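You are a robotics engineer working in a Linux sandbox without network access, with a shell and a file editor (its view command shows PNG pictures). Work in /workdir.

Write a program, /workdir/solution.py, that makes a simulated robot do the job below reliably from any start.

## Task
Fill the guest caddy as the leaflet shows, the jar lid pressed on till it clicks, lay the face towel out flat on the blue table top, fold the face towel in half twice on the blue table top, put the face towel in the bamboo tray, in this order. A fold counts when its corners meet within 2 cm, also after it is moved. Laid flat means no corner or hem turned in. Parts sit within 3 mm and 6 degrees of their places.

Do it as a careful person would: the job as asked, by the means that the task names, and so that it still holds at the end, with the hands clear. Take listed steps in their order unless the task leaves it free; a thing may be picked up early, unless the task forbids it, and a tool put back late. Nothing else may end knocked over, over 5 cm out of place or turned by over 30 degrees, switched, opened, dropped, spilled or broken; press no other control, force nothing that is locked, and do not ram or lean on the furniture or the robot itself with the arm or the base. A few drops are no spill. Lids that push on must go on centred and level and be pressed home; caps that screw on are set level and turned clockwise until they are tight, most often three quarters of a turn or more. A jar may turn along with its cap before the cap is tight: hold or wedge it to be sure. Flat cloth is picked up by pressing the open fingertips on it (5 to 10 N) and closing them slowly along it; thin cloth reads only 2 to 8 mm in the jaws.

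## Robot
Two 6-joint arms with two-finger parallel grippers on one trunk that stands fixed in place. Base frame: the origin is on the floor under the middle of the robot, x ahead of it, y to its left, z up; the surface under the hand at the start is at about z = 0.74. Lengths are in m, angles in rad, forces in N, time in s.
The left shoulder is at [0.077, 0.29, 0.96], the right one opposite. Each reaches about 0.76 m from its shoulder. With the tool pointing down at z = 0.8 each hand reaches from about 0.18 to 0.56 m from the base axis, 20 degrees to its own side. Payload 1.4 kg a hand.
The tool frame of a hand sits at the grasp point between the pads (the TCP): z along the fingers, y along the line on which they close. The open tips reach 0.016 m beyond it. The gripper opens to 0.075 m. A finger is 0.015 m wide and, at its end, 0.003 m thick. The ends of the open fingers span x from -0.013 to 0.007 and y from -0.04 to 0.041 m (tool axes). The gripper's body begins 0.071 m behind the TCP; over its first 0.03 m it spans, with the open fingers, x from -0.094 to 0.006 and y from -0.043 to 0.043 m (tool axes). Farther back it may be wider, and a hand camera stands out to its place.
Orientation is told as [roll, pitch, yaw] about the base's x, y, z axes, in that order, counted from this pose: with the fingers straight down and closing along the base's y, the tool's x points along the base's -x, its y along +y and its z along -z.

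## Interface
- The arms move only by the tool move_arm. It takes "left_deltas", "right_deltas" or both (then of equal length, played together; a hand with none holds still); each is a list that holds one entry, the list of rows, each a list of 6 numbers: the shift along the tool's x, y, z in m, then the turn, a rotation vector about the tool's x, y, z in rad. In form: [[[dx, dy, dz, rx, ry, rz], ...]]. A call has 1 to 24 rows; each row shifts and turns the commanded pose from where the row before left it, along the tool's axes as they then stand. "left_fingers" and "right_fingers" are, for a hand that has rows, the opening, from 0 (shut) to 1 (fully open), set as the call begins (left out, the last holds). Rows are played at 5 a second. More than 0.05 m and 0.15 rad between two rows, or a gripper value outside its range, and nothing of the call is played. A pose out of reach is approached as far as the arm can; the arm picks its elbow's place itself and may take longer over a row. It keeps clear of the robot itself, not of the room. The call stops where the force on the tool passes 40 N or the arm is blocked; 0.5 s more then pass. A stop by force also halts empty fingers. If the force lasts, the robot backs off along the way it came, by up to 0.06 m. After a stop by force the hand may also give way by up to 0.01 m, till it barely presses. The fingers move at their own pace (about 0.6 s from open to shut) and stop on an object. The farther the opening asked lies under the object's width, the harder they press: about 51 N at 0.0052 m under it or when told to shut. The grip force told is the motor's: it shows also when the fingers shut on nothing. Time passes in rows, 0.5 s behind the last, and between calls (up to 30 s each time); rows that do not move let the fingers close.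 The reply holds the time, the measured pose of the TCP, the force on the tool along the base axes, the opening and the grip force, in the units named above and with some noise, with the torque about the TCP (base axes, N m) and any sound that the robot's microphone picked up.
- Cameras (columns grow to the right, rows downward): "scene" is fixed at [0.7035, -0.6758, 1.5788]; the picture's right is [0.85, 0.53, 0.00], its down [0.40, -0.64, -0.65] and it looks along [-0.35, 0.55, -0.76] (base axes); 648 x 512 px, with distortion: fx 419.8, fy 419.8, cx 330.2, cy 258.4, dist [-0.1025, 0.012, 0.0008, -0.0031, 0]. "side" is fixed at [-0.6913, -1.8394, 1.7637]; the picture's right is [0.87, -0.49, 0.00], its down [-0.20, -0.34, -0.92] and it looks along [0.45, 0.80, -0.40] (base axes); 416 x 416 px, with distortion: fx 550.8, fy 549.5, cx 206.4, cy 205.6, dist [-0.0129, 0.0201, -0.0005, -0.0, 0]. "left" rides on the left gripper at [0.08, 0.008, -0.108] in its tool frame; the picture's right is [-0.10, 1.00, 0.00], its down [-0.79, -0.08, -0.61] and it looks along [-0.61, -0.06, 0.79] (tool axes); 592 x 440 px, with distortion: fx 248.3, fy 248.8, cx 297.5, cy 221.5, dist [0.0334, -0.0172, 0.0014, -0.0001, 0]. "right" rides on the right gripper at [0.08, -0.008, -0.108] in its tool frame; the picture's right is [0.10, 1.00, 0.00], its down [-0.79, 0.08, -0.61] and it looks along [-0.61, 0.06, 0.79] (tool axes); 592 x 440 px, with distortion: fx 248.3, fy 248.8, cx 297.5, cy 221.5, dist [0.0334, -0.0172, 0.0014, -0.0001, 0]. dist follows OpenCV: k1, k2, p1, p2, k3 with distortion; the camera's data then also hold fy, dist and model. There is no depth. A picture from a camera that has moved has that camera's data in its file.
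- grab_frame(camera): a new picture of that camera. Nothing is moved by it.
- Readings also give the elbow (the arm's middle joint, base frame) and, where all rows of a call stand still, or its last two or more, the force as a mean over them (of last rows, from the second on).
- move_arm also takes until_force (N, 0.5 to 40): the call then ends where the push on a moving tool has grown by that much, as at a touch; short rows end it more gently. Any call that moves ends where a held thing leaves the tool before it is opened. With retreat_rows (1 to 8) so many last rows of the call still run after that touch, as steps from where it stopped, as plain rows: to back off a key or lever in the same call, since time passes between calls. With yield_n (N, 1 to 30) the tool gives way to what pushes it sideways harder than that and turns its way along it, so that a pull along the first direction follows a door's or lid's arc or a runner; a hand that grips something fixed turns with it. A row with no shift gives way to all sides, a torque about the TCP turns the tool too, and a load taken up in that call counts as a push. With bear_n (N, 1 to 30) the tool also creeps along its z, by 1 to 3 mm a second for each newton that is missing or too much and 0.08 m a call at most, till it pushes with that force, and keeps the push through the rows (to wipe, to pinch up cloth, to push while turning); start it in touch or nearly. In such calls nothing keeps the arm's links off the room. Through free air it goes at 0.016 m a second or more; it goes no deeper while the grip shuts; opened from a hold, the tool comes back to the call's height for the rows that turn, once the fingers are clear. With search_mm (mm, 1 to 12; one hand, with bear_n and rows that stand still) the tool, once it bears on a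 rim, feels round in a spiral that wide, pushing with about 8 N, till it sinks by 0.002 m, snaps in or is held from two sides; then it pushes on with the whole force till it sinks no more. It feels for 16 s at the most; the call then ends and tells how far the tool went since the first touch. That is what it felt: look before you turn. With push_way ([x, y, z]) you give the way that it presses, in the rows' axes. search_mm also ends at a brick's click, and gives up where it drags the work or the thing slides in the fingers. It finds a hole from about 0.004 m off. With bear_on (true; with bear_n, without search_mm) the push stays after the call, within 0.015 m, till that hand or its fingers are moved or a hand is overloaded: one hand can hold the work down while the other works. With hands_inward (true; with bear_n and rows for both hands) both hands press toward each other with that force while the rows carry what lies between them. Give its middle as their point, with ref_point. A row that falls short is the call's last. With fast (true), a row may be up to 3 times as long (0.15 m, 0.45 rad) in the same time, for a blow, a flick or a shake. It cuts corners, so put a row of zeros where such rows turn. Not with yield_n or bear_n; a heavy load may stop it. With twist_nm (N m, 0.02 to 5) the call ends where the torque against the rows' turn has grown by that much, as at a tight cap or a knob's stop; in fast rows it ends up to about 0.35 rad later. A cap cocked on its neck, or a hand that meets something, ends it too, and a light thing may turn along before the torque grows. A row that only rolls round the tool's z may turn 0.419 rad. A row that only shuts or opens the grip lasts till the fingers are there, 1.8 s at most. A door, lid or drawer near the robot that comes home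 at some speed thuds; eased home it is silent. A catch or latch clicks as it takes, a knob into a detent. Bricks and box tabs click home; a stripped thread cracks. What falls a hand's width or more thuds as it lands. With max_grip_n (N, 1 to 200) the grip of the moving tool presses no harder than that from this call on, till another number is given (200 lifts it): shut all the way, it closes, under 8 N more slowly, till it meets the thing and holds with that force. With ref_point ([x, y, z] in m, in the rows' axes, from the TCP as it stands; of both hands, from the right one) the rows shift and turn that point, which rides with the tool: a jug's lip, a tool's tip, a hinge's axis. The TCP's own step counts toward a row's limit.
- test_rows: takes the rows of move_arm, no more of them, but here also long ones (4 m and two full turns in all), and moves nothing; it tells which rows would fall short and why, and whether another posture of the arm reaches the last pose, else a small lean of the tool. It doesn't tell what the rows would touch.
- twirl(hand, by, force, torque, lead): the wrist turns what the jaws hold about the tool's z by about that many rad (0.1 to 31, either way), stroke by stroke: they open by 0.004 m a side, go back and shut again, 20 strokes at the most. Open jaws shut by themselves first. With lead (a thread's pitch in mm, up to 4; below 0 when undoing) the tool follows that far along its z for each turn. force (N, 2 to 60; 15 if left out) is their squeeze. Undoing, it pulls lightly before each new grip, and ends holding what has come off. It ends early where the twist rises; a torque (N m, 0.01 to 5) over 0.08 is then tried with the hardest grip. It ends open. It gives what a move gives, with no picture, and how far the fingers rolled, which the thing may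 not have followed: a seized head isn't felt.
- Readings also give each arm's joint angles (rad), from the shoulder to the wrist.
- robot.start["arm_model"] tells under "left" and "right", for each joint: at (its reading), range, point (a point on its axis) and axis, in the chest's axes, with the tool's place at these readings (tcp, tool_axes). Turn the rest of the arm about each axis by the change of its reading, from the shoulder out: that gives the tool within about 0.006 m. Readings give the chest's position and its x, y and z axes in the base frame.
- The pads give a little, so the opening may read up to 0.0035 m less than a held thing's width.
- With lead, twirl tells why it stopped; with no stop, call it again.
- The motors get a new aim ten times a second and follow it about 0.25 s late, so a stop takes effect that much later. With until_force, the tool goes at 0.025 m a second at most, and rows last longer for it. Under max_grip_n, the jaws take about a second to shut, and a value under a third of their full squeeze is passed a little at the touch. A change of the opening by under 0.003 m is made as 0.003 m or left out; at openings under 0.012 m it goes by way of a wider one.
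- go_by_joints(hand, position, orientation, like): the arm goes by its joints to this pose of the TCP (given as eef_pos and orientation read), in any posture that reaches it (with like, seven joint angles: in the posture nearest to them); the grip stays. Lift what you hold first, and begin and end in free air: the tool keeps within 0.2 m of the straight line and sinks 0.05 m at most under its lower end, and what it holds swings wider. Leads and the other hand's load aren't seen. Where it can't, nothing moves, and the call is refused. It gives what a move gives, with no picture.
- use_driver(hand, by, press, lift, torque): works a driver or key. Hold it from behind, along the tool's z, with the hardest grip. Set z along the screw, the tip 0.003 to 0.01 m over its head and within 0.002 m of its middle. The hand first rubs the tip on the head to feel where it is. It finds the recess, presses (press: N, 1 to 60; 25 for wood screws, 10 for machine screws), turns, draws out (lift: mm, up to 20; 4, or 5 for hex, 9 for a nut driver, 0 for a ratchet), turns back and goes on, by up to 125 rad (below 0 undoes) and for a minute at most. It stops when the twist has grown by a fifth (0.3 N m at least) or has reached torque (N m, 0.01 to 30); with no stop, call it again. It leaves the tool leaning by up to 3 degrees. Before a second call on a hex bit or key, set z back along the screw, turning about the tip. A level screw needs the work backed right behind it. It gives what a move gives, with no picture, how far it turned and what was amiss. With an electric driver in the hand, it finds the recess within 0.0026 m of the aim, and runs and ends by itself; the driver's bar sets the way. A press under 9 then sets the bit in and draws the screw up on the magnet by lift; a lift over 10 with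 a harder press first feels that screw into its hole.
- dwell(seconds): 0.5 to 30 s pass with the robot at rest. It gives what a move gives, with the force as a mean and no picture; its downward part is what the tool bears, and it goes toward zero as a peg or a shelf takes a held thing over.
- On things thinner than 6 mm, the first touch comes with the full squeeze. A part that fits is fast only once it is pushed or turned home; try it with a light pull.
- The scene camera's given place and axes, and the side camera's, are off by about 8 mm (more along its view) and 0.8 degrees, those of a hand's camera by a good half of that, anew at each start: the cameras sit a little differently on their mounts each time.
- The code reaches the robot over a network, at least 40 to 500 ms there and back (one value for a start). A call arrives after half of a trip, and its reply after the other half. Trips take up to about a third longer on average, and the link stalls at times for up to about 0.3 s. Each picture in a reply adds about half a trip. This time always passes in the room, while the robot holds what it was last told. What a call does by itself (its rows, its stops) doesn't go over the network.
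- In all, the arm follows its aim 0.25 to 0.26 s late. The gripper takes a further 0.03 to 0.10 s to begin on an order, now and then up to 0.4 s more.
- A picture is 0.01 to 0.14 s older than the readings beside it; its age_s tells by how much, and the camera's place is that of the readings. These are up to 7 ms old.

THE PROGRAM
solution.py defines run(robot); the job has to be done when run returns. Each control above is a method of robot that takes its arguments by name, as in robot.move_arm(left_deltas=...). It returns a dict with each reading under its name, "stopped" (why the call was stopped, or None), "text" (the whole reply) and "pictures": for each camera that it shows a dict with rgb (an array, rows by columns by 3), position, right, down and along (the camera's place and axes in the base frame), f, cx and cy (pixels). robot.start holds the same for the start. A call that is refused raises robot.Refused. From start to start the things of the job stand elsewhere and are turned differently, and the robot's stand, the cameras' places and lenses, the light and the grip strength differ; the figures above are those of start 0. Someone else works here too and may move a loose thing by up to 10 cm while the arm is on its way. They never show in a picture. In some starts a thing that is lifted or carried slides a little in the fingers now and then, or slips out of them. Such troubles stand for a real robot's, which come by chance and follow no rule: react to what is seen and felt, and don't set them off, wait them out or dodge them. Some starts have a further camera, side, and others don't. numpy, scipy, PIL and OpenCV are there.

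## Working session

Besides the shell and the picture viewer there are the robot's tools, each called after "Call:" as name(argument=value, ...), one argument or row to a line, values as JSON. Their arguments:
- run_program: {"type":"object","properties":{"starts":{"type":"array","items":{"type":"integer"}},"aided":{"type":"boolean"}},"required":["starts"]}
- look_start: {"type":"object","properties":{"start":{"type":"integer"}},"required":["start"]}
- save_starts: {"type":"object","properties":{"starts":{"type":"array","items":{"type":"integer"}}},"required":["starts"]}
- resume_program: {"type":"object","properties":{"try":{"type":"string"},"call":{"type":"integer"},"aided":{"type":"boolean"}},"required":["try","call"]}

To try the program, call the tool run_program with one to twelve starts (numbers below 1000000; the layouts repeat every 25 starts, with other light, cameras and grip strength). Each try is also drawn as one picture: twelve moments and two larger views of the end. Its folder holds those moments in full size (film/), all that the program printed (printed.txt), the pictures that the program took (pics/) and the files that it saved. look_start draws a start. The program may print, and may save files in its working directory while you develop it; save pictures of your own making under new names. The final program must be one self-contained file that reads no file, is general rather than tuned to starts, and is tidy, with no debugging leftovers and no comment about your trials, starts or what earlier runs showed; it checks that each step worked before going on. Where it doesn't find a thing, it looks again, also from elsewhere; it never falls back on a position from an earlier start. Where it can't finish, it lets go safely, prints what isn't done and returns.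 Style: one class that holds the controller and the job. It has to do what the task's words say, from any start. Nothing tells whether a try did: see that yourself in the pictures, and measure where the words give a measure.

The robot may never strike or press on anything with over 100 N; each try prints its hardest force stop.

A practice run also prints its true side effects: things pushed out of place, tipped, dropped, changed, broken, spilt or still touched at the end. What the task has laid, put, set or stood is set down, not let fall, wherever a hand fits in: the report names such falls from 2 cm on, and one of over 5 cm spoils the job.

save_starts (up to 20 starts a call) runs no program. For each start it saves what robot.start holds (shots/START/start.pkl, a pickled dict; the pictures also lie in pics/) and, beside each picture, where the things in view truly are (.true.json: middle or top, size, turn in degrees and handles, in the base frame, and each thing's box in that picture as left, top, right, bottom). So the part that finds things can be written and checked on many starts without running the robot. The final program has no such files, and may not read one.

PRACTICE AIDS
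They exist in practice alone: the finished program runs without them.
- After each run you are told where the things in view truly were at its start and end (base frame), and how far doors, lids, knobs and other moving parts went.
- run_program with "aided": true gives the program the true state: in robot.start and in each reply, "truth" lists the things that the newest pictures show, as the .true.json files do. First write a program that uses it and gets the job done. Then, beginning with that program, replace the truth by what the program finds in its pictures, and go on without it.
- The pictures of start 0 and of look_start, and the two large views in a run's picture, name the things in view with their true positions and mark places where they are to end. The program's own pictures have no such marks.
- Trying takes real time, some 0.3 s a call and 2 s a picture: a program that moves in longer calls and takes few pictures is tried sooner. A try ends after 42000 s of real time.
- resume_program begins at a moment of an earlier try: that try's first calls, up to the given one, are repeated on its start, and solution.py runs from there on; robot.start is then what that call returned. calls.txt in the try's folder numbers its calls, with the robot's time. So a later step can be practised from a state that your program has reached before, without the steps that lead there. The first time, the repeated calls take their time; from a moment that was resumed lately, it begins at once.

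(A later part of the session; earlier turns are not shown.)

```bash
cd /workdir/dev; cat t_flip.py | head -20; cat > t_put.py <<'E'
from t_flip import *
J=full_job(1); J.things={}; J.leaflet=None
for x in (.24,.27,.3,.33):
  for y in (-.2,-.14,-.08,-.02,.03):
    sq=np.array([[x,y+.1475],[x,y-.1475],[x+.295,y-.1475],[x+.295,y+.1475]]); o=[]
    P={h:{t:J.put_spot(h,c,t) for t in (-.8,-.5,-1.1,2.35,2.05)} for h,c in zip(HANDS,corners_of(sq))}
    for a,b in ((-.8,-.8),(-.8,2.35),(-.8,2.05),(2.35,-.8),(2.05,-.8),(-.5,-.5),(2.35,2.35)):
        l,r=P['left'][a],P['right'][b]
        o.append('   --   ' if not(l and r) else '%3d %+.1f'%(1000*J.apart({'left':pose_of(l),'right':pose_of(r)},PINCH),max(l.attitude[1],r.attitude[1],key=abs)))
    print(x,'%5.2f'%y,' | '.join(o))
E
python t_put.py
```

```text
from t_plan import *
def ta(yaw,pitch,roll): return yawed(yaw) @ rot([roll, 0.0, 0.0]) @ rot([0.0, -pitch, 0.0]) @ DOWN
def full_job(s):
    J,T=true_job(s)
    for n in SEATS: J.things[n]=J.seat(n)
    if 'tray' not in J.things: J.things['tray']=Record(p=J.things['caddy'].p+[-.075,-.66,0],axes=np.eye(3))
    return J
def ok(J,xy,z,yaw,pitch,roll,o=.04,hand='right',but=()):
    pose=tip_at(xy,z,ta(yaw,pitch,roll))
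    if hand_points(*pose,o)[:len(HAND_BODY),2].min()<.748: return 'T'
    if not J.reaches(hand,pose,raised(pose,.04),opening=o): return 'r'
    if gaps(hand_points(*pose,o),J.solids(*but)).min()<.005: return 's'
    return '.'
if __name__=='__main__':
  for s in [1,2,3,5,7,12,14,18,19,21,22]:
    J=full_job(s); sq=J.towel_place(); a=heading(sq[3]-sq[0]); ax=yawed(a)[:2,:2]
    print(s,'front %.3f'%J.table_front,'near',sq[0],sq[1],'yaw %.1f'%a)
    for turn in (0,.3):
      R=yawed(a+turn)[:2,:2]; mid=(sq[0]+sq[1])/2+ax[:,0]*(.075+.147*np.sin(turn)); out=[]
      for off in (.02,):
0.24 -0.20  31 +0.0 |  26 +0.0 |  19 +0.0 |    --    |    --    |  39 +0.0 |    --   
0.24 -0.14  23 +0.0 |  27 +0.0 |  20 +0.0 |    --    |    --    |  35 +0.0 |    --   
0.24 -0.08  17 +0.0 |  28 +0.0 |  22 +0.0 |    --    |  47 -0.2 |  29 +0.0 |    --   
0.24 -0.02  14 +0.0 |  50 -0.2 |  24 +0.0 |  82 -0.4 |  26 +0.0 |  26 +0.0 | 111 -0.4
0.24  0.03  15 +0.0 |    --    |  27 +0.0 |  50 -0.2 |  23 +0.0 |  27 +0.0 |    --   
0.27 -0.20  32 +0.0 |  27 +0.0 |  20 +0.0 |    --    |    --    |  39 +0.0 |    --   
0.27 -0.14  25 +0.0 |  28 +0.0 |  21 +0.0 |    --    |  81 -0.4 |  37 +0.0 |    --   
0.27 -0.08  20 +0.0 |  29 +0.0 |  23 +0.0 |    --    |  31 +0.0 |  32 +0.0 |    --   
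0.27 -0.02  18 +0.0 |  31 +0.0 |  25 +0.0 |  83 -0.4 |  28 +0.0 |  30 +0.0 |  87 -0.4
0.27  0.03  18 +0.0 |  84 -0.4 |  28 +0.0 |  31 +0.0 |  25 +0.0 |  30 +0.0 |  87 -0.4
0.3 -0.20  33 +0.0 |  28 +0.0 |  21 +0.0 |    --    |    --    |  39 +0.0 |    --   
0.3 -0.14  27 +0.0 |  29 +0.0 |  22 +0.0 |    --    |  56 -0.2 |  39 +0.0 |    --   
0.3 -0.08  23 +0.0 |  30 +0.0 |  24 +0.0 |    --    |  31 +0.0 |  34 +0.0 |    --   
0.3 -0.02  21 +0.0 |  33 +0.0 |  27 +0.0 |  55 -0.2 |  29 +0.0 |  32 +0.0 |  53 -0.2
0.3  0.03  21 +0.0 |  85 -0.4 |  30 +0.0 |  32 +0.0 |  26 +0.0 |  33 +0.0 |  87 -0.4
0.33 -0.20  34 +0.0 |  28 +0.0 |  22 +0.0 |    --    |  89 -0.4 |  39 +0.0 |    --   
0.33 -0.14  29 +0.0 |  30 +0.0 |  23 +0.0 |    --    |  31 +0.0 |  39 +0.0 |    --   
0.33 -0.08  25 +0.0 |  31 +0.0 |  25 +0.0 |    --    |  31 +0.0 |  37 +0.0 |    --   
0.33 -0.02  23 +0.0 |  34 +0.0 |  28 +0.0 |  56 -0.2 |  30 +0.0 |  35 +0.0 |  53 -0.2
0.33  0.03  23 +0.0 |  57 -0.2 |  31 +0.0 |  33 +0.0 |  28 +0.0 |  35 +0.0 |  53 -0.2
```

```bash
cd /workdir; grep -E "^(51:10|90:7|81:[89])" /tmp/p.txt; for s in 6 31 40 51 76 81; do grep -E "see_towel" runs/048_start$s/log.txt | tail -4 | sed -E "s/.*neat/$s/; s/\[\[.*\]\] sides/sides/; s/hems.*//"; done; python dev/t_miss.py 6 048_51:100:111 048_90:66:77 048_76:66:77; cp view/a.png view/b.png;  MK=1 python dev/t_sc.py 4 300 048_51:98 048_51:110 048_90:63 048_90:76; python - <<'E'
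import cv2,numpy as np
a=cv2.imread('/workdir/view/a.png');b=cv2.imread('/workdir/view/b.png'); w=max(a.shape[1],b.shape[1])
cv2.imwrite('/workdir/view/a.png',np.vstack([np.pad(x,((0,0),(0,w-x.shape[1]),(0,0))) for x in (b,a)]))
E
```

```text
51:108 l xy  454, -28 att -1.55  0.32  0.02 z 766 744 746 fz  -0.7   9.2   8.7 jaws 3.8 3.7 
51:108 r xy  451,-268 att  1.57  0.30 -0.00 z 771 743 742 fz   1.2   6.8   6.9 jaws 3.4 3.4 
81:83 l xy  381,  97 att -1.50  0.29 -0.01 z 771 745 745 fz   0.5   9.4   8.8 jaws 4.0 4.0 
81:83 r xy  408,-145 att  1.63  0.30 -0.00 z 771 744 743 fz   1.7   7.0   8.1 jaws 0.0 0.0 MISS
81:92 r xy  409,-138 att  1.64  0.30  0.00 z 773 743 743 fz   1.3   8.1   7.8 jaws 4.0 3.7 
90:74 l xy  383, 109 att -1.63  0.30 -0.00 z 771 742 741 fz   0.0   7.1   7.6 jaws 4.1 3.8 
90:74 r xy  373,-129 att  1.51  0.30  0.00 z 775 746 746 fz   1.0  10.6  10.6 jaws 8.7 8.4 
6 [0] seen 1.00 area 0.0872 sides [297, 299, 299, 288] missing [3, 2, 6, 6] misfit 6 
6 [1] seen 1.00 area 0.0456 sides [300, 156, 302, 148] missing [3, 4, 9, 4] misfit 7 
6 [2] seen 1.00 area 0.0239 sides [147, 159, 157, 158] missing [6, 3, 4, 5] misfit 4 
6 [2] seen 1.00 area 0.0236 sides [145, 170, 154, 148] missing [3, 2, 8, 11] misfit 8 
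31 [0] seen 1.00 area 0.0874 sides [295, 296, 298, 296] missing [3, 5, 6, 6] misfit 4 
31 [1] seen 1.00 area 0.0445 sides [305, 148, 301, 147] missing [0, 2, 9, 5] misfit 8 
31 [2] seen 1.00 area 0.0230 sides [149, 149, 154, 155] missing [7, 1, 2, 6] misfit 5 
31 [2] seen 1.00 area 0.0248 sides [158, 171, 155, 151] missing [6, 5, 10, 9] misfit 7 
40 [0] seen 1.00 area 0.0844 sides [289, 291, 295, 287] missing [3, 1, 10, 3] misfit 8 
40 [1] seen 1.00 area 0.0446 sides [301, 148, 302, 148] missing [1, 2, 10, 4] misfit 7 
40 [] seen 1.00 area 0.0284 sides [177, 147, 146, 243] missing [17, 1, 2, 8] misfit 14 
40 [] seen 1.00 area 0.0425 sides [281, 166, 314, 125] missing [10, 13, 1, 10] misfit 15 
51 [0] seen 1.00 area 0.0855 sides [291, 293, 296, 292] missing [4, 3, 5, 5] misfit 4 
51 [1] seen 1.00 area 0.0451 sides [304, 147, 304, 150] missing [2, 1, 12, 8] misfit 10 
51 [] seen 1.00 area 0.0287 sides [141, 139, 251, 192] missing [1, 3, 7, 20] misfit 12 
51 [] seen 1.00 area 0.0290 sides [151, 227, 151, 190] missing [11, 37, 27, 20] misfit 23 
76 [0] seen 0.99 area 0.0879 sides [302, 297, 295, 294] missing [7, 4, 6, 4] misfit 5 
76 [1] seen 1.00 area 0.0454 sides [306, 153, 300, 147] missing [1, 1, 7, 2] misfit 5 
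76 [2] seen 1.00 area 0.0229 sides [150, 150, 158, 149] missing [5, 1, 4, 6] misfit 4 
76 [2] seen 1.00 area 0.0238 sides [144, 172, 163, 143] missing [4, 2, 12, 11] misfit 9 
81 [0] seen 1.00 area 0.0869 sides [297, 301, 296, 287] missing [0, 7, 7, 5] misfit 5 
81 [1] seen 1.00 area 0.0439 sides [299, 154, 304, 140] missing [4, 14, 11, 7] misfit 12 
81 [2] seen 1.00 area 0.0230 sides [148, 146, 156, 160] missing [9, 7, 6, 7] misfit 6 
81 [2] seen 1.00 area 0.0244 sides [147, 172, 160, 151] missing [3, 6, 9, 10] misfit 7 
```

View /workdir/view/a.png

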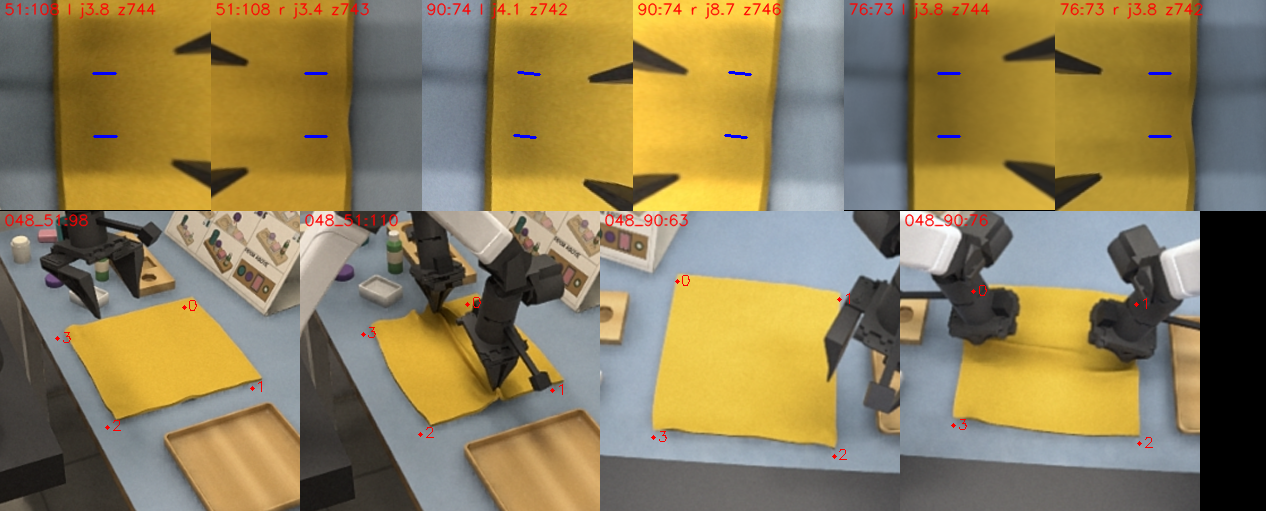

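```bash
cd /workdir; cat dev/t_cor.py; for s in 51 76 31 6; do grep -E "near |f2.end|f1.end" runs/048_start$s/log.txt | tail -7 | cut -c1-40 | tr '\n' ' '; echo; done
```

```text
# t_cor.py cols half RUN_start:call[:z] ... : top views (contrast stretched) around the corner stack nearest to the middle of the picture
from lib import *
cols,half=int(sys.argv[1]),float(sys.argv[2]); ims=[];labs=[];C={}
for a in sys.argv[3:]:
    r,n,z=(a.split(':')+['6'])[:3]; r=r.replace('_','_start'); n=int(n)
    if r not in C: C={r:run_log(r)}
    D=C[r]; n=max(k for k in states(r) if k<=n)
    J,h,rr=restore(r,n,D); v=J.look(h); t=np.array(towel_truth(rr)['own_corners'])
    px=project(v,t); c=t[np.argmin(norm(px-[296,150]))]; near=t[norm(t[:,:2]-c[:2])<.05]
    S=300/(2*half); o,p=top([v],near.mean(0),half,TABLE+float(z)/1000,S)
    g=o[...,2].astype(float)+o[...,1]; m=(o[...,2].astype(int)-o[...,0])>40; mid=np.median(g[m]) if m.any() else g.mean()
    o2=cv2.cvtColor(np.clip(150+(g/mid-1)*500,0,255).astype(np.uint8),8)
    for q in near: dots(o2,p(q),1,(0,0,255) if q[2]>near[:,2].mean() else (255,0,0),2)
    ims.append(np.vstack([o,o2])); labs.append('%s:%d'%(r[4:],n))
montage(ims,cols,'view/a.png',1.0,None,labs)
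[173 332] tray.c2 [[438, -231, 942], [45 [175 338] tray.c4 [[535, -514, 945], [54 [177 343] tray.c6 [[398, -515, 777], [54 [180 347] tray.c8 [[379, -514, 748], [54 [181 347] tray.end [[379, -514, 748], [5 [187 360] look [[379, -514, 748], [541,  [189 367] END [[379, -514, 748], [541, - 
[132 234] tray.c2 [[447, -225, 947], [44 [134 239] tray.c4 [[533, -535, 945], [51 [136 244] tray.c6 [[392, -538, 780], [38 [139 248] tray.c8 [[384, -539, 758], [38 [140 248] tray.end [[384, -539, 758], [3 [146 260] look [[384, -539, 758], [383,  [148 265] END [[384, -539, 758], [383, - 
[148 262] tray.c2 [[495, -70, 950], [497 [150 267] tray.c4 [[483, -387, 940], [47 [152 272] tray.c6 [[345, -390, 776], [34 [155 276] tray.c8 [[332, -387, 755], [33 [156 276] tray.end [[332, -387, 755], [3 [159 280] look [[332, -387, 755], [334,  [161 282] END [[332, -387, 755], [334, - 
[132 257] tray.c2 [[495, -64, 952], [488 [134 262] tray.c4 [[484, -392, 943], [47 [136 267] tray.c6 [[344, -394, 780], [34 [139 271] tray.c8 [[333, -394, 760], [33 [140 271] tray.end [[333, -394, 760], [3 [146 283] look [[333, -394, 760], [334,  [148 288] END [[333, -394, 760], [334, - 
```

```bash
cd /workdir; A=""; for s in 51 76 31 6 40 81; do n=$(grep -E "STEP f2" runs/048_start$s/log.txt | sed -E 's/^\[([0-9]+).*/\1/'); k=$(grep -E "^\[[0-9]+ [0-9]+\] near right" runs/048_start$s/log.txt | sed -E 's/^\[([0-9]+).*/\1/' | awk -v n=$n '$1>n' | tr '\n' ' '); echo $s $k; set -- $k; A="$A 048_$s:$1:9"; done; sed -i 's/S=300\//S=210\//' dev/t_cor.py; python dev/t_cor.py 6 .05 $A; cp view/a.png view/b.png; A=""; for s in 51 76 31 6 40 81; do n=$(grep -E "STEP tray" runs/048_start$s/log.txt | sed -E 's/^\[([0-9]+).*/\1/'); k=$(grep -E "^\[[0-9]+ [0-9]+\] near right" runs/048_start$s/log.txt | sed -E 's/^\[([0-9]+).*/\1/' | awk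 -v n=$n '$1>n' | head -1); A="$A 048_$s:$k:20"; done;  python dev/t_cor.py 6 .05 $A; python - <<'E'
import cv2,numpy as np
a=cv2.imread('/workdir/view/a.png');b=cv2.imread('/workdir/view/b.png'); w=max(a.shape[1],b.shape[1])
cv2.imwrite('/workdir/view/a.png',np.vstack([np.pad(x,((0,0),(0,w-x.shape[1]),(0,0))) for x in (b,a)]))
E
```

```text
51 139 148 165
76 104 113 126
31 119 128 141
6 104 113 126
40 178 187 204
81 124 132 145
```

View /workdir/view/a.png

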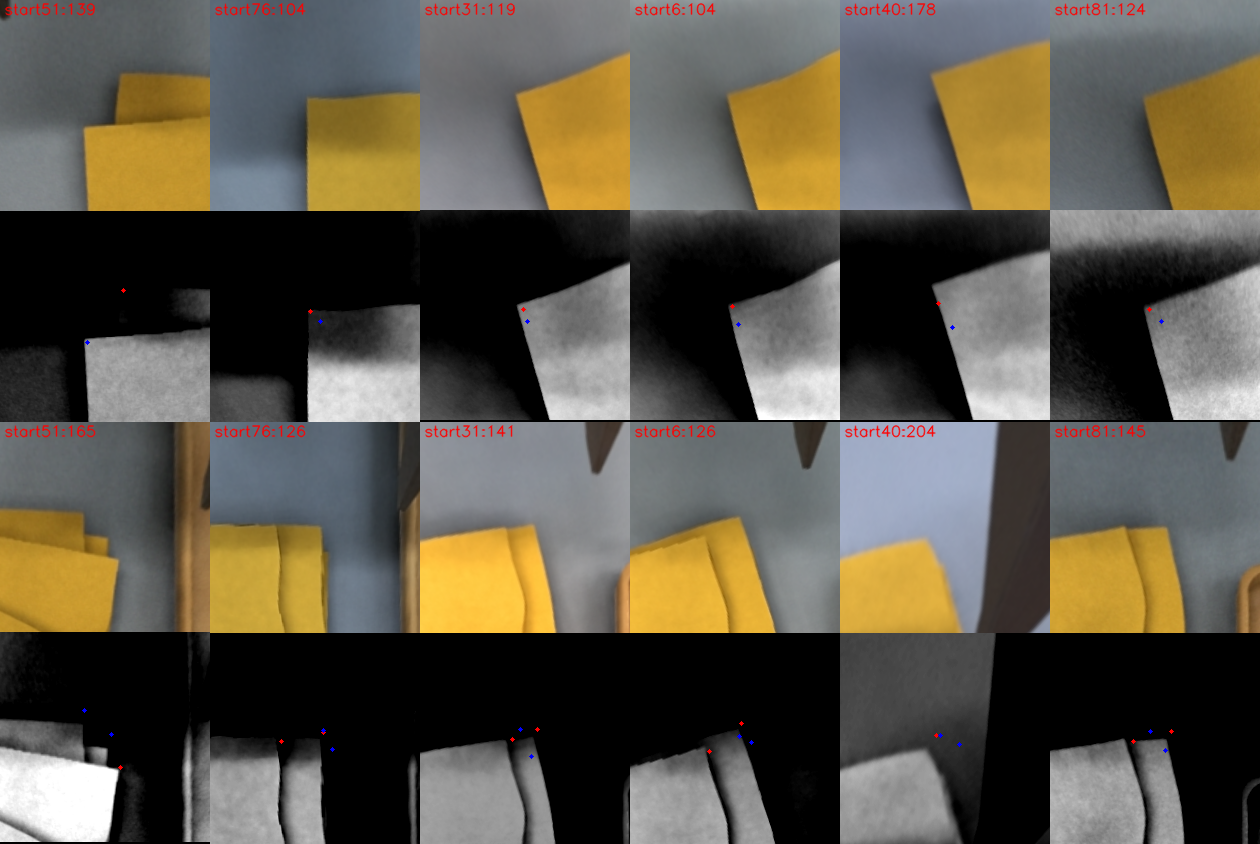

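```bash
cd /workdir; for r in 045 046 047; do python dev/folds.py $r | grep -E "pinch" | sed -E 's/ len.*//; s/flat sides //' | cut -c1-150; done; python dev/t_press.py 047 | awk '{ if ($7+0>1.2 || $7+0<-1.2) print}' | grep " 0.3[0-9] " | cut -c1-120
```

```text
  283,285,297,296 skew 2 pinch -3,-31 0,25 moved 22,15,-20,-24 j3.9,3.5 | F1@126 L 9,4 R 10,3
  285,290,294,294 skew -4 pinch 3,-38 10,16 moved 22,20,-19,-36 j5.6,4.7 | F1@58 L -4,11 R 7,8
  283,293,298,295 skew 0 pinch -2,-27 5,16 moved 16,20,-23,-24 j4.0,4.0 | F1@90 L 6,6 R 12,4
  288,289,295,291 skew 0 pinch 5,-24 1,24 moved 23,18,-19,-30 j3.8,3.8 | F1@88 L 11,7 R 22,10
  286,291,287,291 skew 12 pinch -1,-27 1,19 moved 19,22,-20,-20 j3.8,3.8 | F1@185 L 8,-5 R 1,-12
  281,291,298,296 skew -4 pinch 3,-30 1,22 moved 21,18,-21,-24 j3.8,3.8 | F1@59 L 12,6 R 21,7
  284,286,296,293 skew 0 pinch 3,-27 -3,21 moved 21,16,-19,-20 j4.1,4.1 | F1@64 L 5,3 R 9,8
  286,293,297,291 skew 1 pinch 1,-17 1,26 moved 15,20,-21,-38 j4.6,5.3 | F1@130 L -10,11 R 12,13
  288,287,298,298 skew -3 pinch 8,-33 12,17 moved 23,22,-10,-18 j4.7,3.7 | F1@110 L 11,-1 R 3,-1
  285,294,299,290 skew 0 pinch 12,-35 8,16 moved 31,27,-13,-10 j3.4,3.4 | F1@138 L 11,11 R 33,8
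  286,292,294,291 skew -1 pinch 2,-27 15,28 moved 19,40,-35,-18 j3.8,3.8 | F1@99 L 16,0 R -17,0
  287,295,296,291 skew 1 pinch 4,-30 11,22 moved 13,35,-26,-15 j2.7,3.8 | F1@92 L 18,16 R 34,14
  284,291,297,295 skew -3 pinch 3,-27 9,21 moved 19,30,-12,-21 j3.7,3.1 | F1@80 L 16,1 R 8,4
  288,289,296,284 skew -8 pinch 3,-23 23,37 moved 25,23,-15,-11 j3.2,4.6 | F1@152 L 7,2 R 10,5
  287,281,298,292 skew 9 pinch 2,-27 10,19 moved 28,9,-22,-30 j3.8,3.8 | F1@140 L 34,-9 R 7,-12
  288,287,298,296 skew -3 pinch 1,-25 7,23 moved 17,33,-20,-23 j4.0,3.1 | F1@103 L 13,4 R 9,5
15:101 l xy  380, 117 att -1.61  0.30 -0.00 z 773 742 742 fz   1.9   8.0   9.5 jaws 4.7 4.7 
26:132 l xy  448, -31 att -1.59  0.31  0.00 z 774 749 749 fz   1.6  10.5  10.3 jaws 3.4 3.4 
56:75 l xy  398,  85 att -1.55  0.30 -0.00 z 774 746 746 fz   1.6   9.6  10.0 jaws 2.7 2.7 
6:72 l xy  403,  89 att -1.63  0.30 -0.01 z 771 742 743 fz   0.7   7.5   7.3 jaws 4.1 3.7 
65:76 l xy  230, 139 att -1.65  0.30  0.00 z 772 742 743 fz   2.5  10.4   8.7 jaws 3.5 3.2 
65:136 l xy  363, 129 att -1.50  0.30 -0.00 z 772 741 741 fz   0.5   8.3   7.8 jaws 8.8 3.2 
76:132 l xy  436, -25 att -1.65  0.30 -0.00 z 769 741 741 fz  -0.9   9.2   8.9 jaws 3.8 3.8 
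```

```bash
cd /workdir; cat > dev/f1p.py <<'E'
import re,glob,ast,sys,numpy as np,pickle
def I(v): return ','.join('%d'%x for x in np.round(v))
for d in sorted(sum((glob.glob('/workdir/runs/%s_start*'%r) for r in sys.argv[1:]),[])):
    s=d.split('/')[-1].replace('start',''); o=None; g=[]
    for l in open(d+'/log.txt'):
        m=re.match(r'\[(\d+) \d+\] (\S+) (\[\[.*?\]\]) open (\S+) .*wide (\d+) \[(.*?)\] (.*)',l)
        if 'STEP f1' in l:
            k=np.argsort(np.arctan2(*(c-c.mean(0))[:,1::-1].T)); o=np.roll(k,-np.argmin(c[k,:2]@[1,-1])); f=c[o]; w=f[2:].sum(0)-f[:2].sum(0); w=w[:2]/np.linalg.norm(w[:2]); R=np.array([w,[-w[1],w[0]]]); g=[]; out=''; hang=None
        if o is not None and ' grip ' in l and not out: g.append(','.join('%.1f'%(1000*x[0]) for x in ast.literal_eval(l.split('grip ')[1])))
        if not m: continue
        c=np.array(ast.literal_eval(m[3]),float)
        if o is None: continue
        a=c[o]
        if m[2].startswith('f1.p'):
            t=np.array(ast.literal_eval(m[7])); mv=(a-f)[:,:2]@w
            if len(t)==2:
              asym=[np.linalg.norm((a[j]-t[h])[:2])-np.linalg.norm((a[i]-t[h])[:2]) for h,(i,j) in enumerate(((0,3),(1,2)))]
              out='%s@%s grips %s | total %d,%d asym(B-A) %s'%(s,m[1],' '.join(g),mv[0]-mv[3],mv[1]-mv[2],I(asym))
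        if m[2].startswith('f1.c') and hang is None and a[:,2].min()>750: hang=I((a[0,2]-a[3,2],a[1,2]-a[2,2]))
        if m[2]=='f1.end':
            u=(a[0]+a[3]-a[1]-a[2])[:2]; u/=np.linalg.norm(u); R=np.array([[u[1],-u[0]],u])
            print(out,'hang',hang,'| L %s R %s'%(I(R@(a[3]-a[0])[:2]),I(R@(a[2]-a[1])[:2]))); o=None
E
python dev/f1p.py 045 046 047 048
```

```text
046_1@120 grips 3.9,3.5 | total 46,35 asym(B-A) 6,-5 hang None | L 9,4 R 10,3
046_15@52 grips 5.6,5.0 | total 57,38 asym(B-A) -15,-19 hang None | L -4,11 R 7,8
046_26@84 grips 4.0,4.0 | total 40,42 asym(B-A) -3,-12 hang None | L 6,6 R 12,4
046_31@82 grips 3.8,3.8 | total 53,36 asym(B-A) -15,-4 hang None | L 11,7 R 22,10
046_31@179 grips 3.8,3.8 | total 39,42 asym(B-A) 2,1 hang None | L 8,-5 R 1,-12
 hang None | L 293,8 R 295,-2
 hang None | L 293,8 R 295,-2
 hang None | L 293,8 R 295,-2
046_56@53 grips 3.8,3.8 | total 44,39 asym(B-A) -8,-4 hang None | L 12,6 R 21,7
 hang None | L 291,-1 R 292,-11
 hang None | L 291,-1 R 292,-11
 hang None | L 291,-1 R 292,-11
 hang None | L 291,-1 R 292,-11
 hang None | L 291,-1 R 292,-11
046_6@58 grips 4.1,4.1 | total 40,35 asym(B-A) -6,2 hang None | L 5,3 R 9,8
046_65@124 grips 4.9,5.3 | total 53,41 asym(B-A) -23,-4 hang None | L -10,11 R 12,13
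 hang None | L 294,3 R 290,-9
 hang None | L 294,3 R 290,-9
047_15@103 grips 4.7,4.0 | total 41,32 asym(B-A) -10,-12 hang None | L 11,-1 R 3,-1
047_26@134 grips 3.4,3.4 | total 41,40 asym(B-A) 0,-2 hang None | L 11,11 R 33,8
047_31@93 grips 3.8,0.0 41.6 3.8 | total 36,74 asym(B-A) -2,-25 hang None | L 16,0 R -17,0
047_56@86 grips 2.7,0.3 42.1 3.8 | total 27,60 asym(B-A) -8,-15 hang None | L 18,16 R 34,14
047_6@74 grips 4.1,3.4 | total 40,42 asym(B-A) -6,-1 hang None | L 16,1 R 8,4
047_65@146 grips 8.8,1.0 42.3 4.9 | total 36,38 asym(B-A) 6,-35 hang None | L 7,2 R 10,5
047_76@134 grips 3.8,3.8 | total 57,31 asym(B-A) -6,-32 hang None | L 34,-9 R 7,-12
047_81@97 grips 4.0,3.1 | total 40,53 asym(B-A) -6,-2 hang None | L 13,4 R 9,5
048_31@89 grips 3.8,3.8 | total 41,39 asym(B-A) -4,5 hang -2,-1 | L 6,0 R 14,0
048_40@148 grips 3.9,3.9 | total 35,40 asym(B-A) -4,-4 hang 3,-7 | L 12,4 R 8,6
048_51@110 grips 3.8,3.4 | total 70,41 asym(B-A) -8,-3 hang -27,-1 | L -26,16 R 11,11
048_6@74 grips 3.7,3.1 | total 40,42 asym(B-A) 1,-12 hang -1,-4 | L 9,0 R 5,6
048_76@75 grips 3.8,3.8 | total 42,43 asym(B-A) -3,1 hang -1,5 | L 5,5 R 8,4
048_81@94 grips 4.0,0.0 42.5 4.0 | total 34,54 asym(B-A) -2,-16 hang -3,-3 | L 7,4 R 11,3
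048_90@76 grips 4.1,8.7 | total 42,32 asym(B-A) -5,-2 hang None | L 45,10 R 101,15
```

```bash
cd /workdir; cat dev/ed.py; cat > /tmp/e.py <<'E'
import sys; sys.path.insert(0,'/workdir/dev')
from ed import edit
edit('src/35_cloth.py',
('# Turns of a hand from the way','# After no, one and two folds','''# Turns of a hand from the way that leads into a corner, each with its cost.  The fingers shut
# square to a hem, since on the slant the weave gives; best across the hem that is lifted.
TWISTS = {-0.8: 0.0, 2.35: 0.1, 0.8: 1.2, -2.35: 1.3}
'''),
('''corners.append(Record(index=i, xy=points[30], inward=inward, doubt=doubt))''','''corners.append(Record(index=i, xy=points[30], inward=inward, doubt=doubt, turn=turn[i]))'''),
('''        other = min(cloth_corners(cloth), key=lambda c: norm(c.xy - corner.xy), default=None)
        if other and norm(other.xy - corner.xy) < 0.035:
            return other.xy
''','''        misfit, xy = min(((norm(c.xy - corner.xy) + 0.015 * (c.doubt + norm(c.inward - corner.inward)),
                           tuple(c.xy)) for c in cloth_corners(cloth)), default=(np.inf, None))
        if misfit < 0.055:
            return np.array(xy)
'''))
edit('src/70_towel.py',
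('''            value = min(corners[:, 0].min() - front, 0.022) - 0.4 * max(far - 0.62, 0.0) \\
                - 0.01 * far - 0.04 * abs(yaw)
''','''            near = corners[:, 0].min()
            value = min(near - front, 0.022) + 0.15 * min(near, 0.28) - 0.4 * max(far - 0.62, 0.0) \\
                - 0.01 * far - 0.04 * abs(yaw)
'''),
('np.arange(0.15, 0.21, 0.005)','np.arange(0.15, 0.24, 0.005)'),
('    def pinch(self, spots','    def edge_spot','''    def pinch(self, spots, finder=near_corner, tries=3, opening=PINCH):
        """Presses the open fingers on the cloth and shuts them; after a miss, farther in."""
        for _ in range(tries):
            self.sight(spots, finder, opening)
            poses = {hand: pose_of(spot) for hand, spot in spots.items()}
            self.press_on(poses, opening, 6.0, 0.03)
            self.grip(dict.fromkeys(spots, 0.0), max_grip_n=50.0)
            self.move({hand: [raised(pose, 0.015)] for hand, pose in poses.items()}, step=0.01)
            spots = {hand: spot for hand, spot in spots.items() if not self.holds_cloth(hand)}
            if not spots:
                return
            self.withdraw(spots)
            for spot in spots.values():
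                spot.tip = spot.tip + at(0.006 * np.mean([c.inward for c in spot.corners], 0), 0.0)
        raise Trouble("missed the towel")

    def scoop(self, spot, inward, layers, opening, depth):
        """The right hand takes all layers at an edge: the hand leans, and its lower finger slides
        along the table and so deep under the edge as the fingers shut.  Gives the way from the
        spot's corner to the fingers."""
        hand, thickness = "right", LAYER * layers
        self.sight({hand: spot}, partial(square_corner, z=TABLE + thickness / 2 + 0.002), OPENING)
        p, axes = pose_of(spot)
        upper = np.sign(spot.attitude[2]) * axes[:, 1]
        self.press_on({hand: (p + at(-0.007 * inward, 0.0) + opening / 2 * upper, axes)},
                      opening, 7.0, thickness + 0.004)
        shut = p + at(depth * inward, 0.8 * thickness - 0.002) + 0.002 * upper
        q = reach(self.true_arm(hand), shut, axes)[0]
        way = q + self.give(hand, q, -7.0 * UP) - self.aims[hand]
        stop = self.play({hand: self.aims[hand] + np.outer(np.linspace(0.2, 1.0, 5), way)},
                         {hand: 0.0}, max_grip_n=50.0)
        if stop or not self.holds_cloth(hand, layers):
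            self.let_slip({hand: -depth * inward}, 0.8 * opening)
            raise Trouble(stop or "missed a layer of the towel")
        return self.tip(hand)[:2] - spot.corners[0].xy

'''),
('''    def holds_cloth(self, hand):
        return 0.0017 < self.reading[hand + "_opening"] < 0.02
''','''    def holds_cloth(self, hand, layers=1):
        return SQUEEZED[layers] < self.reading[hand + "_opening"] < 0.02
'''),
('    def put_cloth_down','    # ------------------------------------------------------------------------ spreading','''    def put_cloth_down(self, square, ends=HANDS):
        """Draws out over the square what still hangs from the hands, and lets go of it; ends
        tells which hand goes to the near left corner and which to the near right."""
        hanging = [hand for hand in HANDS if self.holds_cloth(hand) and self.tip(hand)[2] > TABLE + 0.04]
        lines, ahead = {}, unit(square[3] - square[0])
        for hand, corner in zip(ends, corners_of(square)):
            xy, height = corner.xy + 0.04 * corner.inward, min(self.tip(hand)[2] - TABLE, 0.24)
            lines[hand] = [at(xy + height * ahead, self.tip(hand)[2]), at(xy, TABLE + 0.02)]
        with suppress(Trouble):
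            if hanging:
                self.carry({hand: lines[hand] for hand in hanging},
                           {hand: self.attitude(hand) * [1, 0, 0] for hand in hanging}, 0.02)
        with suppress(Trouble):
            self.withdraw(HANDS)

'''),
('    def take_spot','    def pair','''    def take_spot(self, hand, corner, twist, inset=INSET, but=()):
        return self.spot(hand, [corner], at(corner.xy + inset * corner.inward, CLOTH),
                         heading(corner.inward) + SIDE[hand] * twist, but=but)

    def put_spot(self, hand, corner, twist):
        """Where a hand that took a corner with this twist has it just above its place."""
        yaw = heading(corner.inward) + SIDE[hand] * twist
        shutting = yawed(yaw)[:2, 1]
        across = np.sign(shutting @ corner.inward) * shutting
        tip = at(corner.xy + (INSET + 0.003) * corner.inward + BITE * across, TABLE + 0.015)
        spot = self.spot(hand, [corner], tip, yaw, opening=0.025)
        return spot and Record(**vars(spot), outward=-0.018 * across)

'''),
('    def plan_lay','    def lay(','''    def plan_lay(self, hem, square):
        """How the hands take a hem and lay it along the near side of the square; or None.  With
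        its ends the other way round, the towel is turned over."""
        plans = []
        for over in (0, 1):
            options = {hand: [] for hand in HANDS}
            for hand, end, goal in zip(HANDS, np.roll(hem.ends, over), corners_of(square)):
                for twist, cost in TWISTS.items():
                    take = self.take_spot(hand, end, twist + over * np.pi / 2)
                    put = take and self.put_spot(hand, goal, twist)
                    if put:
                        cost *= max(1.0, end.turn / 1.6)
                        options[hand].append(Record(take=take, put=put,
                                                    cost=cost + take.cost + put.cost + 0.3 * over))
            plans.append(self.pair(options))
        return min(filter(None, plans), key=plan_cost, default=None)

    def best_lay(self, cloth, square, tried):
        """The plan for the surest hem that needs little turning and was not tried in vain; or None."""
        best = (6.0, None)
        for hem in hems(cloth)[:8]:
            a, b = (end.xy for end in hem.ends)
            again = sum(norm((a + b) / 2 - middle) < 0.04 for middle in tried)
            doubt = hem.doubt + again * (0.3 if cloth.area > 0.9 * TOWEL ** 2 else 1.2) \\
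                + 0.4 * abs(wrap(heading(b - a) - heading(square[1] - square[0])))
            plan = doubt < best[0] - 0.3 and self.plan_lay(hem, square)
            if plan and doubt + 0.4 * plan_cost(plan) < best[0]:
                best = doubt + 0.4 * plan_cost(plan), plan
        return best[1]

'''),
('    def lay(','    # ------------------------------------------------------------------------ folding','''    def lay(self, plan, square):
        """Lifts the towel by a hem till it hangs, and draws it out on the table towards the robot."""
        takes, puts = ({hand: getattr(plan[hand], end) for hand in HANDS} for end in ("take", "put"))
        ahead = unit(square[3] - square[0])
        lengths = {hand: (square[3] - puts[hand].tip[:2]) @ ahead for hand in HANDS}

        def over(hand, far, height):
            return at(puts[hand].tip[:2] + far * ahead, TABLE + height)

        beyond = next((far for far in np.arange(DRAG + 0.025, 0.02, -0.01) if all(
            norm((over(hand, lengths[hand] + far, 0.0) - self.arms[hand].points[0])[:2]) < 0.695
            for hand in HANDS)), 0.02)
        self.pinch(takes)
        lines = swung([self.tip(hand) for hand in HANDS], [over(hand, 0.12, 0.0) for hand in HANDS],
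                      (0.0, 0.3, 0.65, 1.0))
        tops = {hand: np.array([(self.bearing(hand, over(hand, 0.3, 0.0)) + 2 * put.attitude[0]) / 3,
                                0.0, 0.0]) for hand, put in puts.items()}
        self.carry({hand: [*map(at, line, TABLE + np.array([0.06, 0.11, 0.15, 0.19])),
                           over(hand, 0.2, 0.33), over(hand, lengths[hand] + beyond, 0.31)]
                    for hand, line in zip(HANDS, lines)}, tops, 0.025, rest=6)
        self.carry({hand: [over(hand, *station) for station in (
            (length + beyond, length + 0.025), (length + beyond - 0.005, length + 0.01),
            (length + beyond - 0.105, length - 0.035), (0.05, 0.04), (0.02, 0.02), (0.0, 0.015))]
            for hand, length in lengths.items()}, {hand: puts[hand].attitude for hand in HANDS}, 0.02)
        self.let_slip({hand: put.outward for hand, put in puts.items()})

    def tug(self, corners, square, height, end=None):
        """Lifts the towel so high by the first of the corners that a hand can take, and draws it
        to an end of the square's near side, by default that hand's own."""
        for corner in corners:
            hands = sorted(HANDS, key=lambda hand: norm(self.arms[hand].points[0, :2] - corner.xy))
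            for hand, twist in product(hands, TWISTS):
                take = self.take_spot(hand, corner, twist, INSET + 0.004, ["tray"])
                if take:
                    self.park(OTHER[hand])
                    self.pinch({hand: take})
                    xy, middle = self.tip(hand)[:2], square.mean(0)
                    yaw = self.bearing(hand, middle) if height > 0.1 else take.attitude[0]
                    self.carry({hand: [at(xy + share * height * (middle - xy), TABLE + rise * height)
                                       for share, rise in ((0.8, 0.4), (2.0, 1.0))]},
                               {hand: np.array([yaw, 0.0, 0.0])}, 0.025)
                    return self.put_cloth_down(square, HANDS[::1 if end in (None, hand) else -1])
        raise Trouble("no way to take the towel")

    def spread_out(self, cloth, square, tried):
        """One step towards a flat towel: lays it out by a hem, draws in a hem that is too far off,
        or shakes other corners out.  The list tried gets the middles of the hems that it uses."""
        likely, turn = hems(cloth)[:1], len(tried)
        plan = self.best_lay(cloth, square, tried)
        if plan:
            tried.append(np.mean([plan[hand].take.corners[0].xy for hand in HANDS], 0))
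            self.lay(plan, square)
            tried.append(square[:2].mean(0))
            return
        tried[:] = [np.zeros(2)] * (turn + 1)
        if likely and likely[0].doubt < 2.5 and turn % 2 == 0:
            hand, corner = max(zip(HANDS, likely[0].ends),
                               key=lambda end: norm(self.arms[end[0]].points[0, :2] - end[1].xy))
            return self.tug([corner], square, 0.05, hand)
        corners = sorted(cloth_corners(cloth), key=lambda corner: corner.doubt)
        corners += [Record(xy=xy, inward=unit(cloth.middle - xy)) for xy in cloth.points[::120]]
        self.tug(np.roll(corners, -(turn // 2 % 4)), square, 0.36)

'''),
('    def fold_once','    def fold_again','''    def fold_once(self, flat, square, opening=0.036, aside=0.015):
        """Both hands lift the towel by the middles of its sides and lay it down doubled, its
        crease towards the robot.  Gives the corners where it is to be expected."""
        corners, spots = corners_of(flat), {}
        away = unit(flat[2:].sum(0) - flat[:2].sum(0))
        for hand, ends in zip(HANDS, ([0, 3], [1, 2])):
            inward = -SIDE[hand] * turned_left(away)
            spots[hand] = self.spot(hand, [corners[i] for i in ends],
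                                    at(flat[ends].mean(0) + 0.025 * inward, CLOTH), heading(inward),
                                    pitches=(0.3, 0.45, 0.6, 0.7))
        if not all(spots.values()):
            raise Trouble("no way to take the towel's sides")
        self.pinch(spots, square_corner, 1, opening)
        self.check_ridge(spots, away)
        span = norm(self.tip("left") - self.tip("right"))
        crease, ahead = self.crease_place(square)
        left = turned_left(ahead)

        def along(*stations):
            return {hand: [at(crease + (SIDE[hand] * span / 2 + share * aside) * left + far * ahead,
                              TABLE + height) for far, share, height in stations] for hand in HANDS}

        def leaning(roll):
            return {hand: np.array([heading(ahead) - SIDE[hand] * np.pi / 2, spot.attitude[1],
                                    SIDE[hand] * roll]) for hand, spot in spots.items()}

        lines = swung([self.tip(hand) for hand in HANDS],
                      [line[0] for line in along((0.18, 1.0, 0.0)).values()], (0.0, 0.0, 0.3, 0.65, 1.0))
        self.carry({hand: [*map(at, line, TABLE + np.array([0.06, 0.15, 0.165, 0.165, 0.165]))]
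                    for hand, line in zip(HANDS, lines)}, leaning(0.2), 0.015, rest=6)
        self.carry(along((0.17, 1.0, 0.138), (0.118, 1.0, 0.1)), leaning(0.55), 0.012)
        self.carry(along((0.058, 1.0, 0.045), (0.03, 0.7, 0.024), (0.005, 0.0, 0.016)), leaning(0.7), 0.012)
        self.let_slip({hand: -0.025 * ahead + SIDE[hand] * 0.012 * left for hand in HANDS})
        return crease + TOWEL / 2 * np.array([left, -left, ahead - left, ahead + left])

    def check_ridge(self, spots, away):
        """Sees that each hand has drawn in one even ridge, and no pleat beside it."""
        for hand, spot in spots.items():
            view = self.look(hand)
            near, far = (square_corner(view, Record(xy=corner.xy + drawn * away, inward=corner.inward))
                         for corner, drawn in zip(spot.corners, (0.02, -0.02)))
            drawn = (spot.corners[1].xy - spot.corners[0].xy - far + near) @ away
            self.ridge(hand, drawn)

    def ridge(self, hand, drawn):
        if not 0.025 < drawn < 0.052 or self.reading[hand + "_opening"] > 0.0065:
            raise Trouble("the towel is pleated between the fingers")

'''),
('''inside=0.013,''','''inside=0.009,'''),
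('''        beside = (self.scoop(spot, -left, 2, opening, depth) @ ahead) * ahead
''','''        beside = (self.scoop(spot, -left, 2, opening, depth) @ ahead - 0.004) * ahead
'''),
('''        points, brought, spoilt, areas = square + [0.04, 0.0], 0, 0, []
''','''        points, brought, spoilt, tried = square + [0.04, 0.0], 0, 0, []
'''),
('brought, areas = folds + 1, []','brought, tried = folds + 1, []'),
('                    areas.append(cloth.area)','            except Trouble as trouble:\n                print("Towel','''                    points = square
                    self.spread_out(cloth, square, tried)
'''))
edit('src/35_cloth.py',('# Turns of a hand from','SQUEEZED = {1: 0.0018, 2: 0.0031, 4: 0.0065}   # least opening of jaws that hold so many layers\n# Turns of a hand from'),
('''    return [Record(xy=xy, inward=way) for''','''    return [Record(xy=xy, inward=way, turn=np.pi / 2) for'''))
E
python /tmp/e.py; cat dev/t_plan.py dev/t_lay.py
```

```text
def edit(p,*pairs):
    p='/workdir/'+p; s=open(p).read()
    for pr in pairs:
        if len(pr)==2:
            assert s.count(pr[0])>=1,(p,pr[0]); s=s.replace(*pr)
        else:
            a=s.index(pr[0]); b=s.index(pr[1],a+1) if pr[1] else len(s); s=s[:a]+pr[2]+s[b:]
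    open(p,'w').write(s)
from lib import *
def true_job(s):
    J=GuestCaddyJob(Fake(load(s%25))); T=layout(s)
    if 'guest caddy' not in T:
        t=T['bamboo tray']['centre']; T['guest caddy']=dict(centre=[t[0]+.075,t[1]+.66],foot_top_z=[.74],yaw=-90)
    c=T['guest caddy']['centre']; T.setdefault('leaflet',dict(centre=[c[0]+.19,c[1]-.06,.87],yaw=-90))
    for k,t in T.items():
        if NAMES.get(k) in SHAPES: p,a=true_pose(t); J.things[NAMES[k]]=Record(p=p,axes=a)
    t=T['leaflet']; a=yawed(np.radians(t['yaw']+90)); m=np.array(t['centre'])-a[:,0]*.0965
    J.leaflet=leaflet_solid(np.array([m-.21*a[:,1],m+.21*a[:,1]])[:,:2],np.ones((9,9),np.float32))
    J.table_front=J.things['caddy'].p[0]+.1-.375
    return J,T
if __name__=='__main__':
  for s in [1,2,5,7,8,9,11,12,14,18,19,20,21,22,24]:
    J,T=true_job(s)
    
    t0=time.time(); out=[]
    for n in SEATS:
        if n not in J.things: out.append(n+' ?'); J.things[n]=J.seat(n); continue
        P=J.plan_hold(n,J.seat(n)); p=J.things[n].p
        out.append('%s NONE(%.2f,%.2f)'%(n,*p[:2]) if P is None else '%s %.2f %+.1f %+.1f %2.0f %2.0f'%(n[:2],P.pitch,P.yaw,P.put_yaw,P.take*1000,P.put*1000)); J.things[n]=J.seat(n)
    print(s,J.things['caddy'].p[:2],' | '.join(out),'%.0fs'%(time.time()-t0))
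# kinematic dry run of the lay
import sys; sys.argv=[sys.argv[0],'1']+sys.argv[1:]
from sim import *
import lib
def mm(v): return np.round(np.asarray(v) * 1000, 1).tolist()
def spy(*a): pass
exec(open('/workdir/dev/xw.py').read())
tw=lambda *a,**k:np.zeros((4,3)); seen=lambda *a,**k:0; rel=lambda *a:0
Kin.dwell=lambda s,**k:0; Kin.thing=lambda s,n:dict(lies_open=0)
lib.near_corner=lambda v,c:c.xy
_mv=GuestCaddyJob.move; GAP=[9]
def mv(s,paths,step=.035,**k):
    R=s.routes(paths,step); A={h:s.angles(h) for h in HANDS}
    for st in zip(*R.values()): A.update(zip(R,st)); GAP[0]=min(GAP[0],arms_gap(s.arms,A,.02))
    return _mv(s,paths,step,**k)
GuestCaddyJob.move=mv
def setup(s):
    J,T=true_job(s); J.robot=Kin(J); J.look=lambda h:0; J.holds_cloth=lambda h:True
    for n in SEATS: J.things[n]=J.seat(n)
    J.park(*HANDS); return J,T
if __name__=='__main__':
  for s in map(int,sys.argv[2:]):
    J,T=setup(s); c=np.array(T['face towel']['own_corners'])[:,:2]; m=np.array(T['face towel']['centre'][:2])
    t0=time.time(); sq=J.towel_place(); log=lambda *a:0
    out=[]
    for tag,hem in (('heap',[Record(xy=c[i],inward=unit(m-c[i])) for i in (3,2)]),('near',corners_of(sq)[:2])):
        GAP[0]=9; plan=J.plan_lay(Record(ends=hem),sq)
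        try: plan and J.lay(plan,sq); J.park(*HANDS)
        except Trouble as e: out.append(str(e))
        out.append('%s %s gap %.0f'%(tag,plan and ' '.join('%.1f/%.2f'%(o.take.yaw,o.take.pitch) for o in plan.values()),GAP[0]*1000))
    h=np.array([(sq[0]+sq[3])/2,(sq[1]+sq[2])/2,sq[2],sq[3]]); q=np.array([(h[0]+h[1])/2,h[1],h[2],(h[2]+h[3])/2])
    for f,a in ((J.fold_away,sq),(J.fold_across,h),(J.move_to_tray,q)):
        try: f(a.copy())
        except Trouble as e: out.append(f.__name__+' '+str(e))
        J.withdraw(HANDS); J.park(*HANDS)
    G=gaps(block(sq[1:3,0],sq[2:,1],(CLOTH,CLOTH)),J.solids())
    print(s,'near %.3f %.3f y %.3f'%(sq[0,0],sq[1,0],sq[0,1]-J.things['caddy'].p[1]+.31),*out,'%.0fs'%(time.time()-t0),sep=' | ')
```

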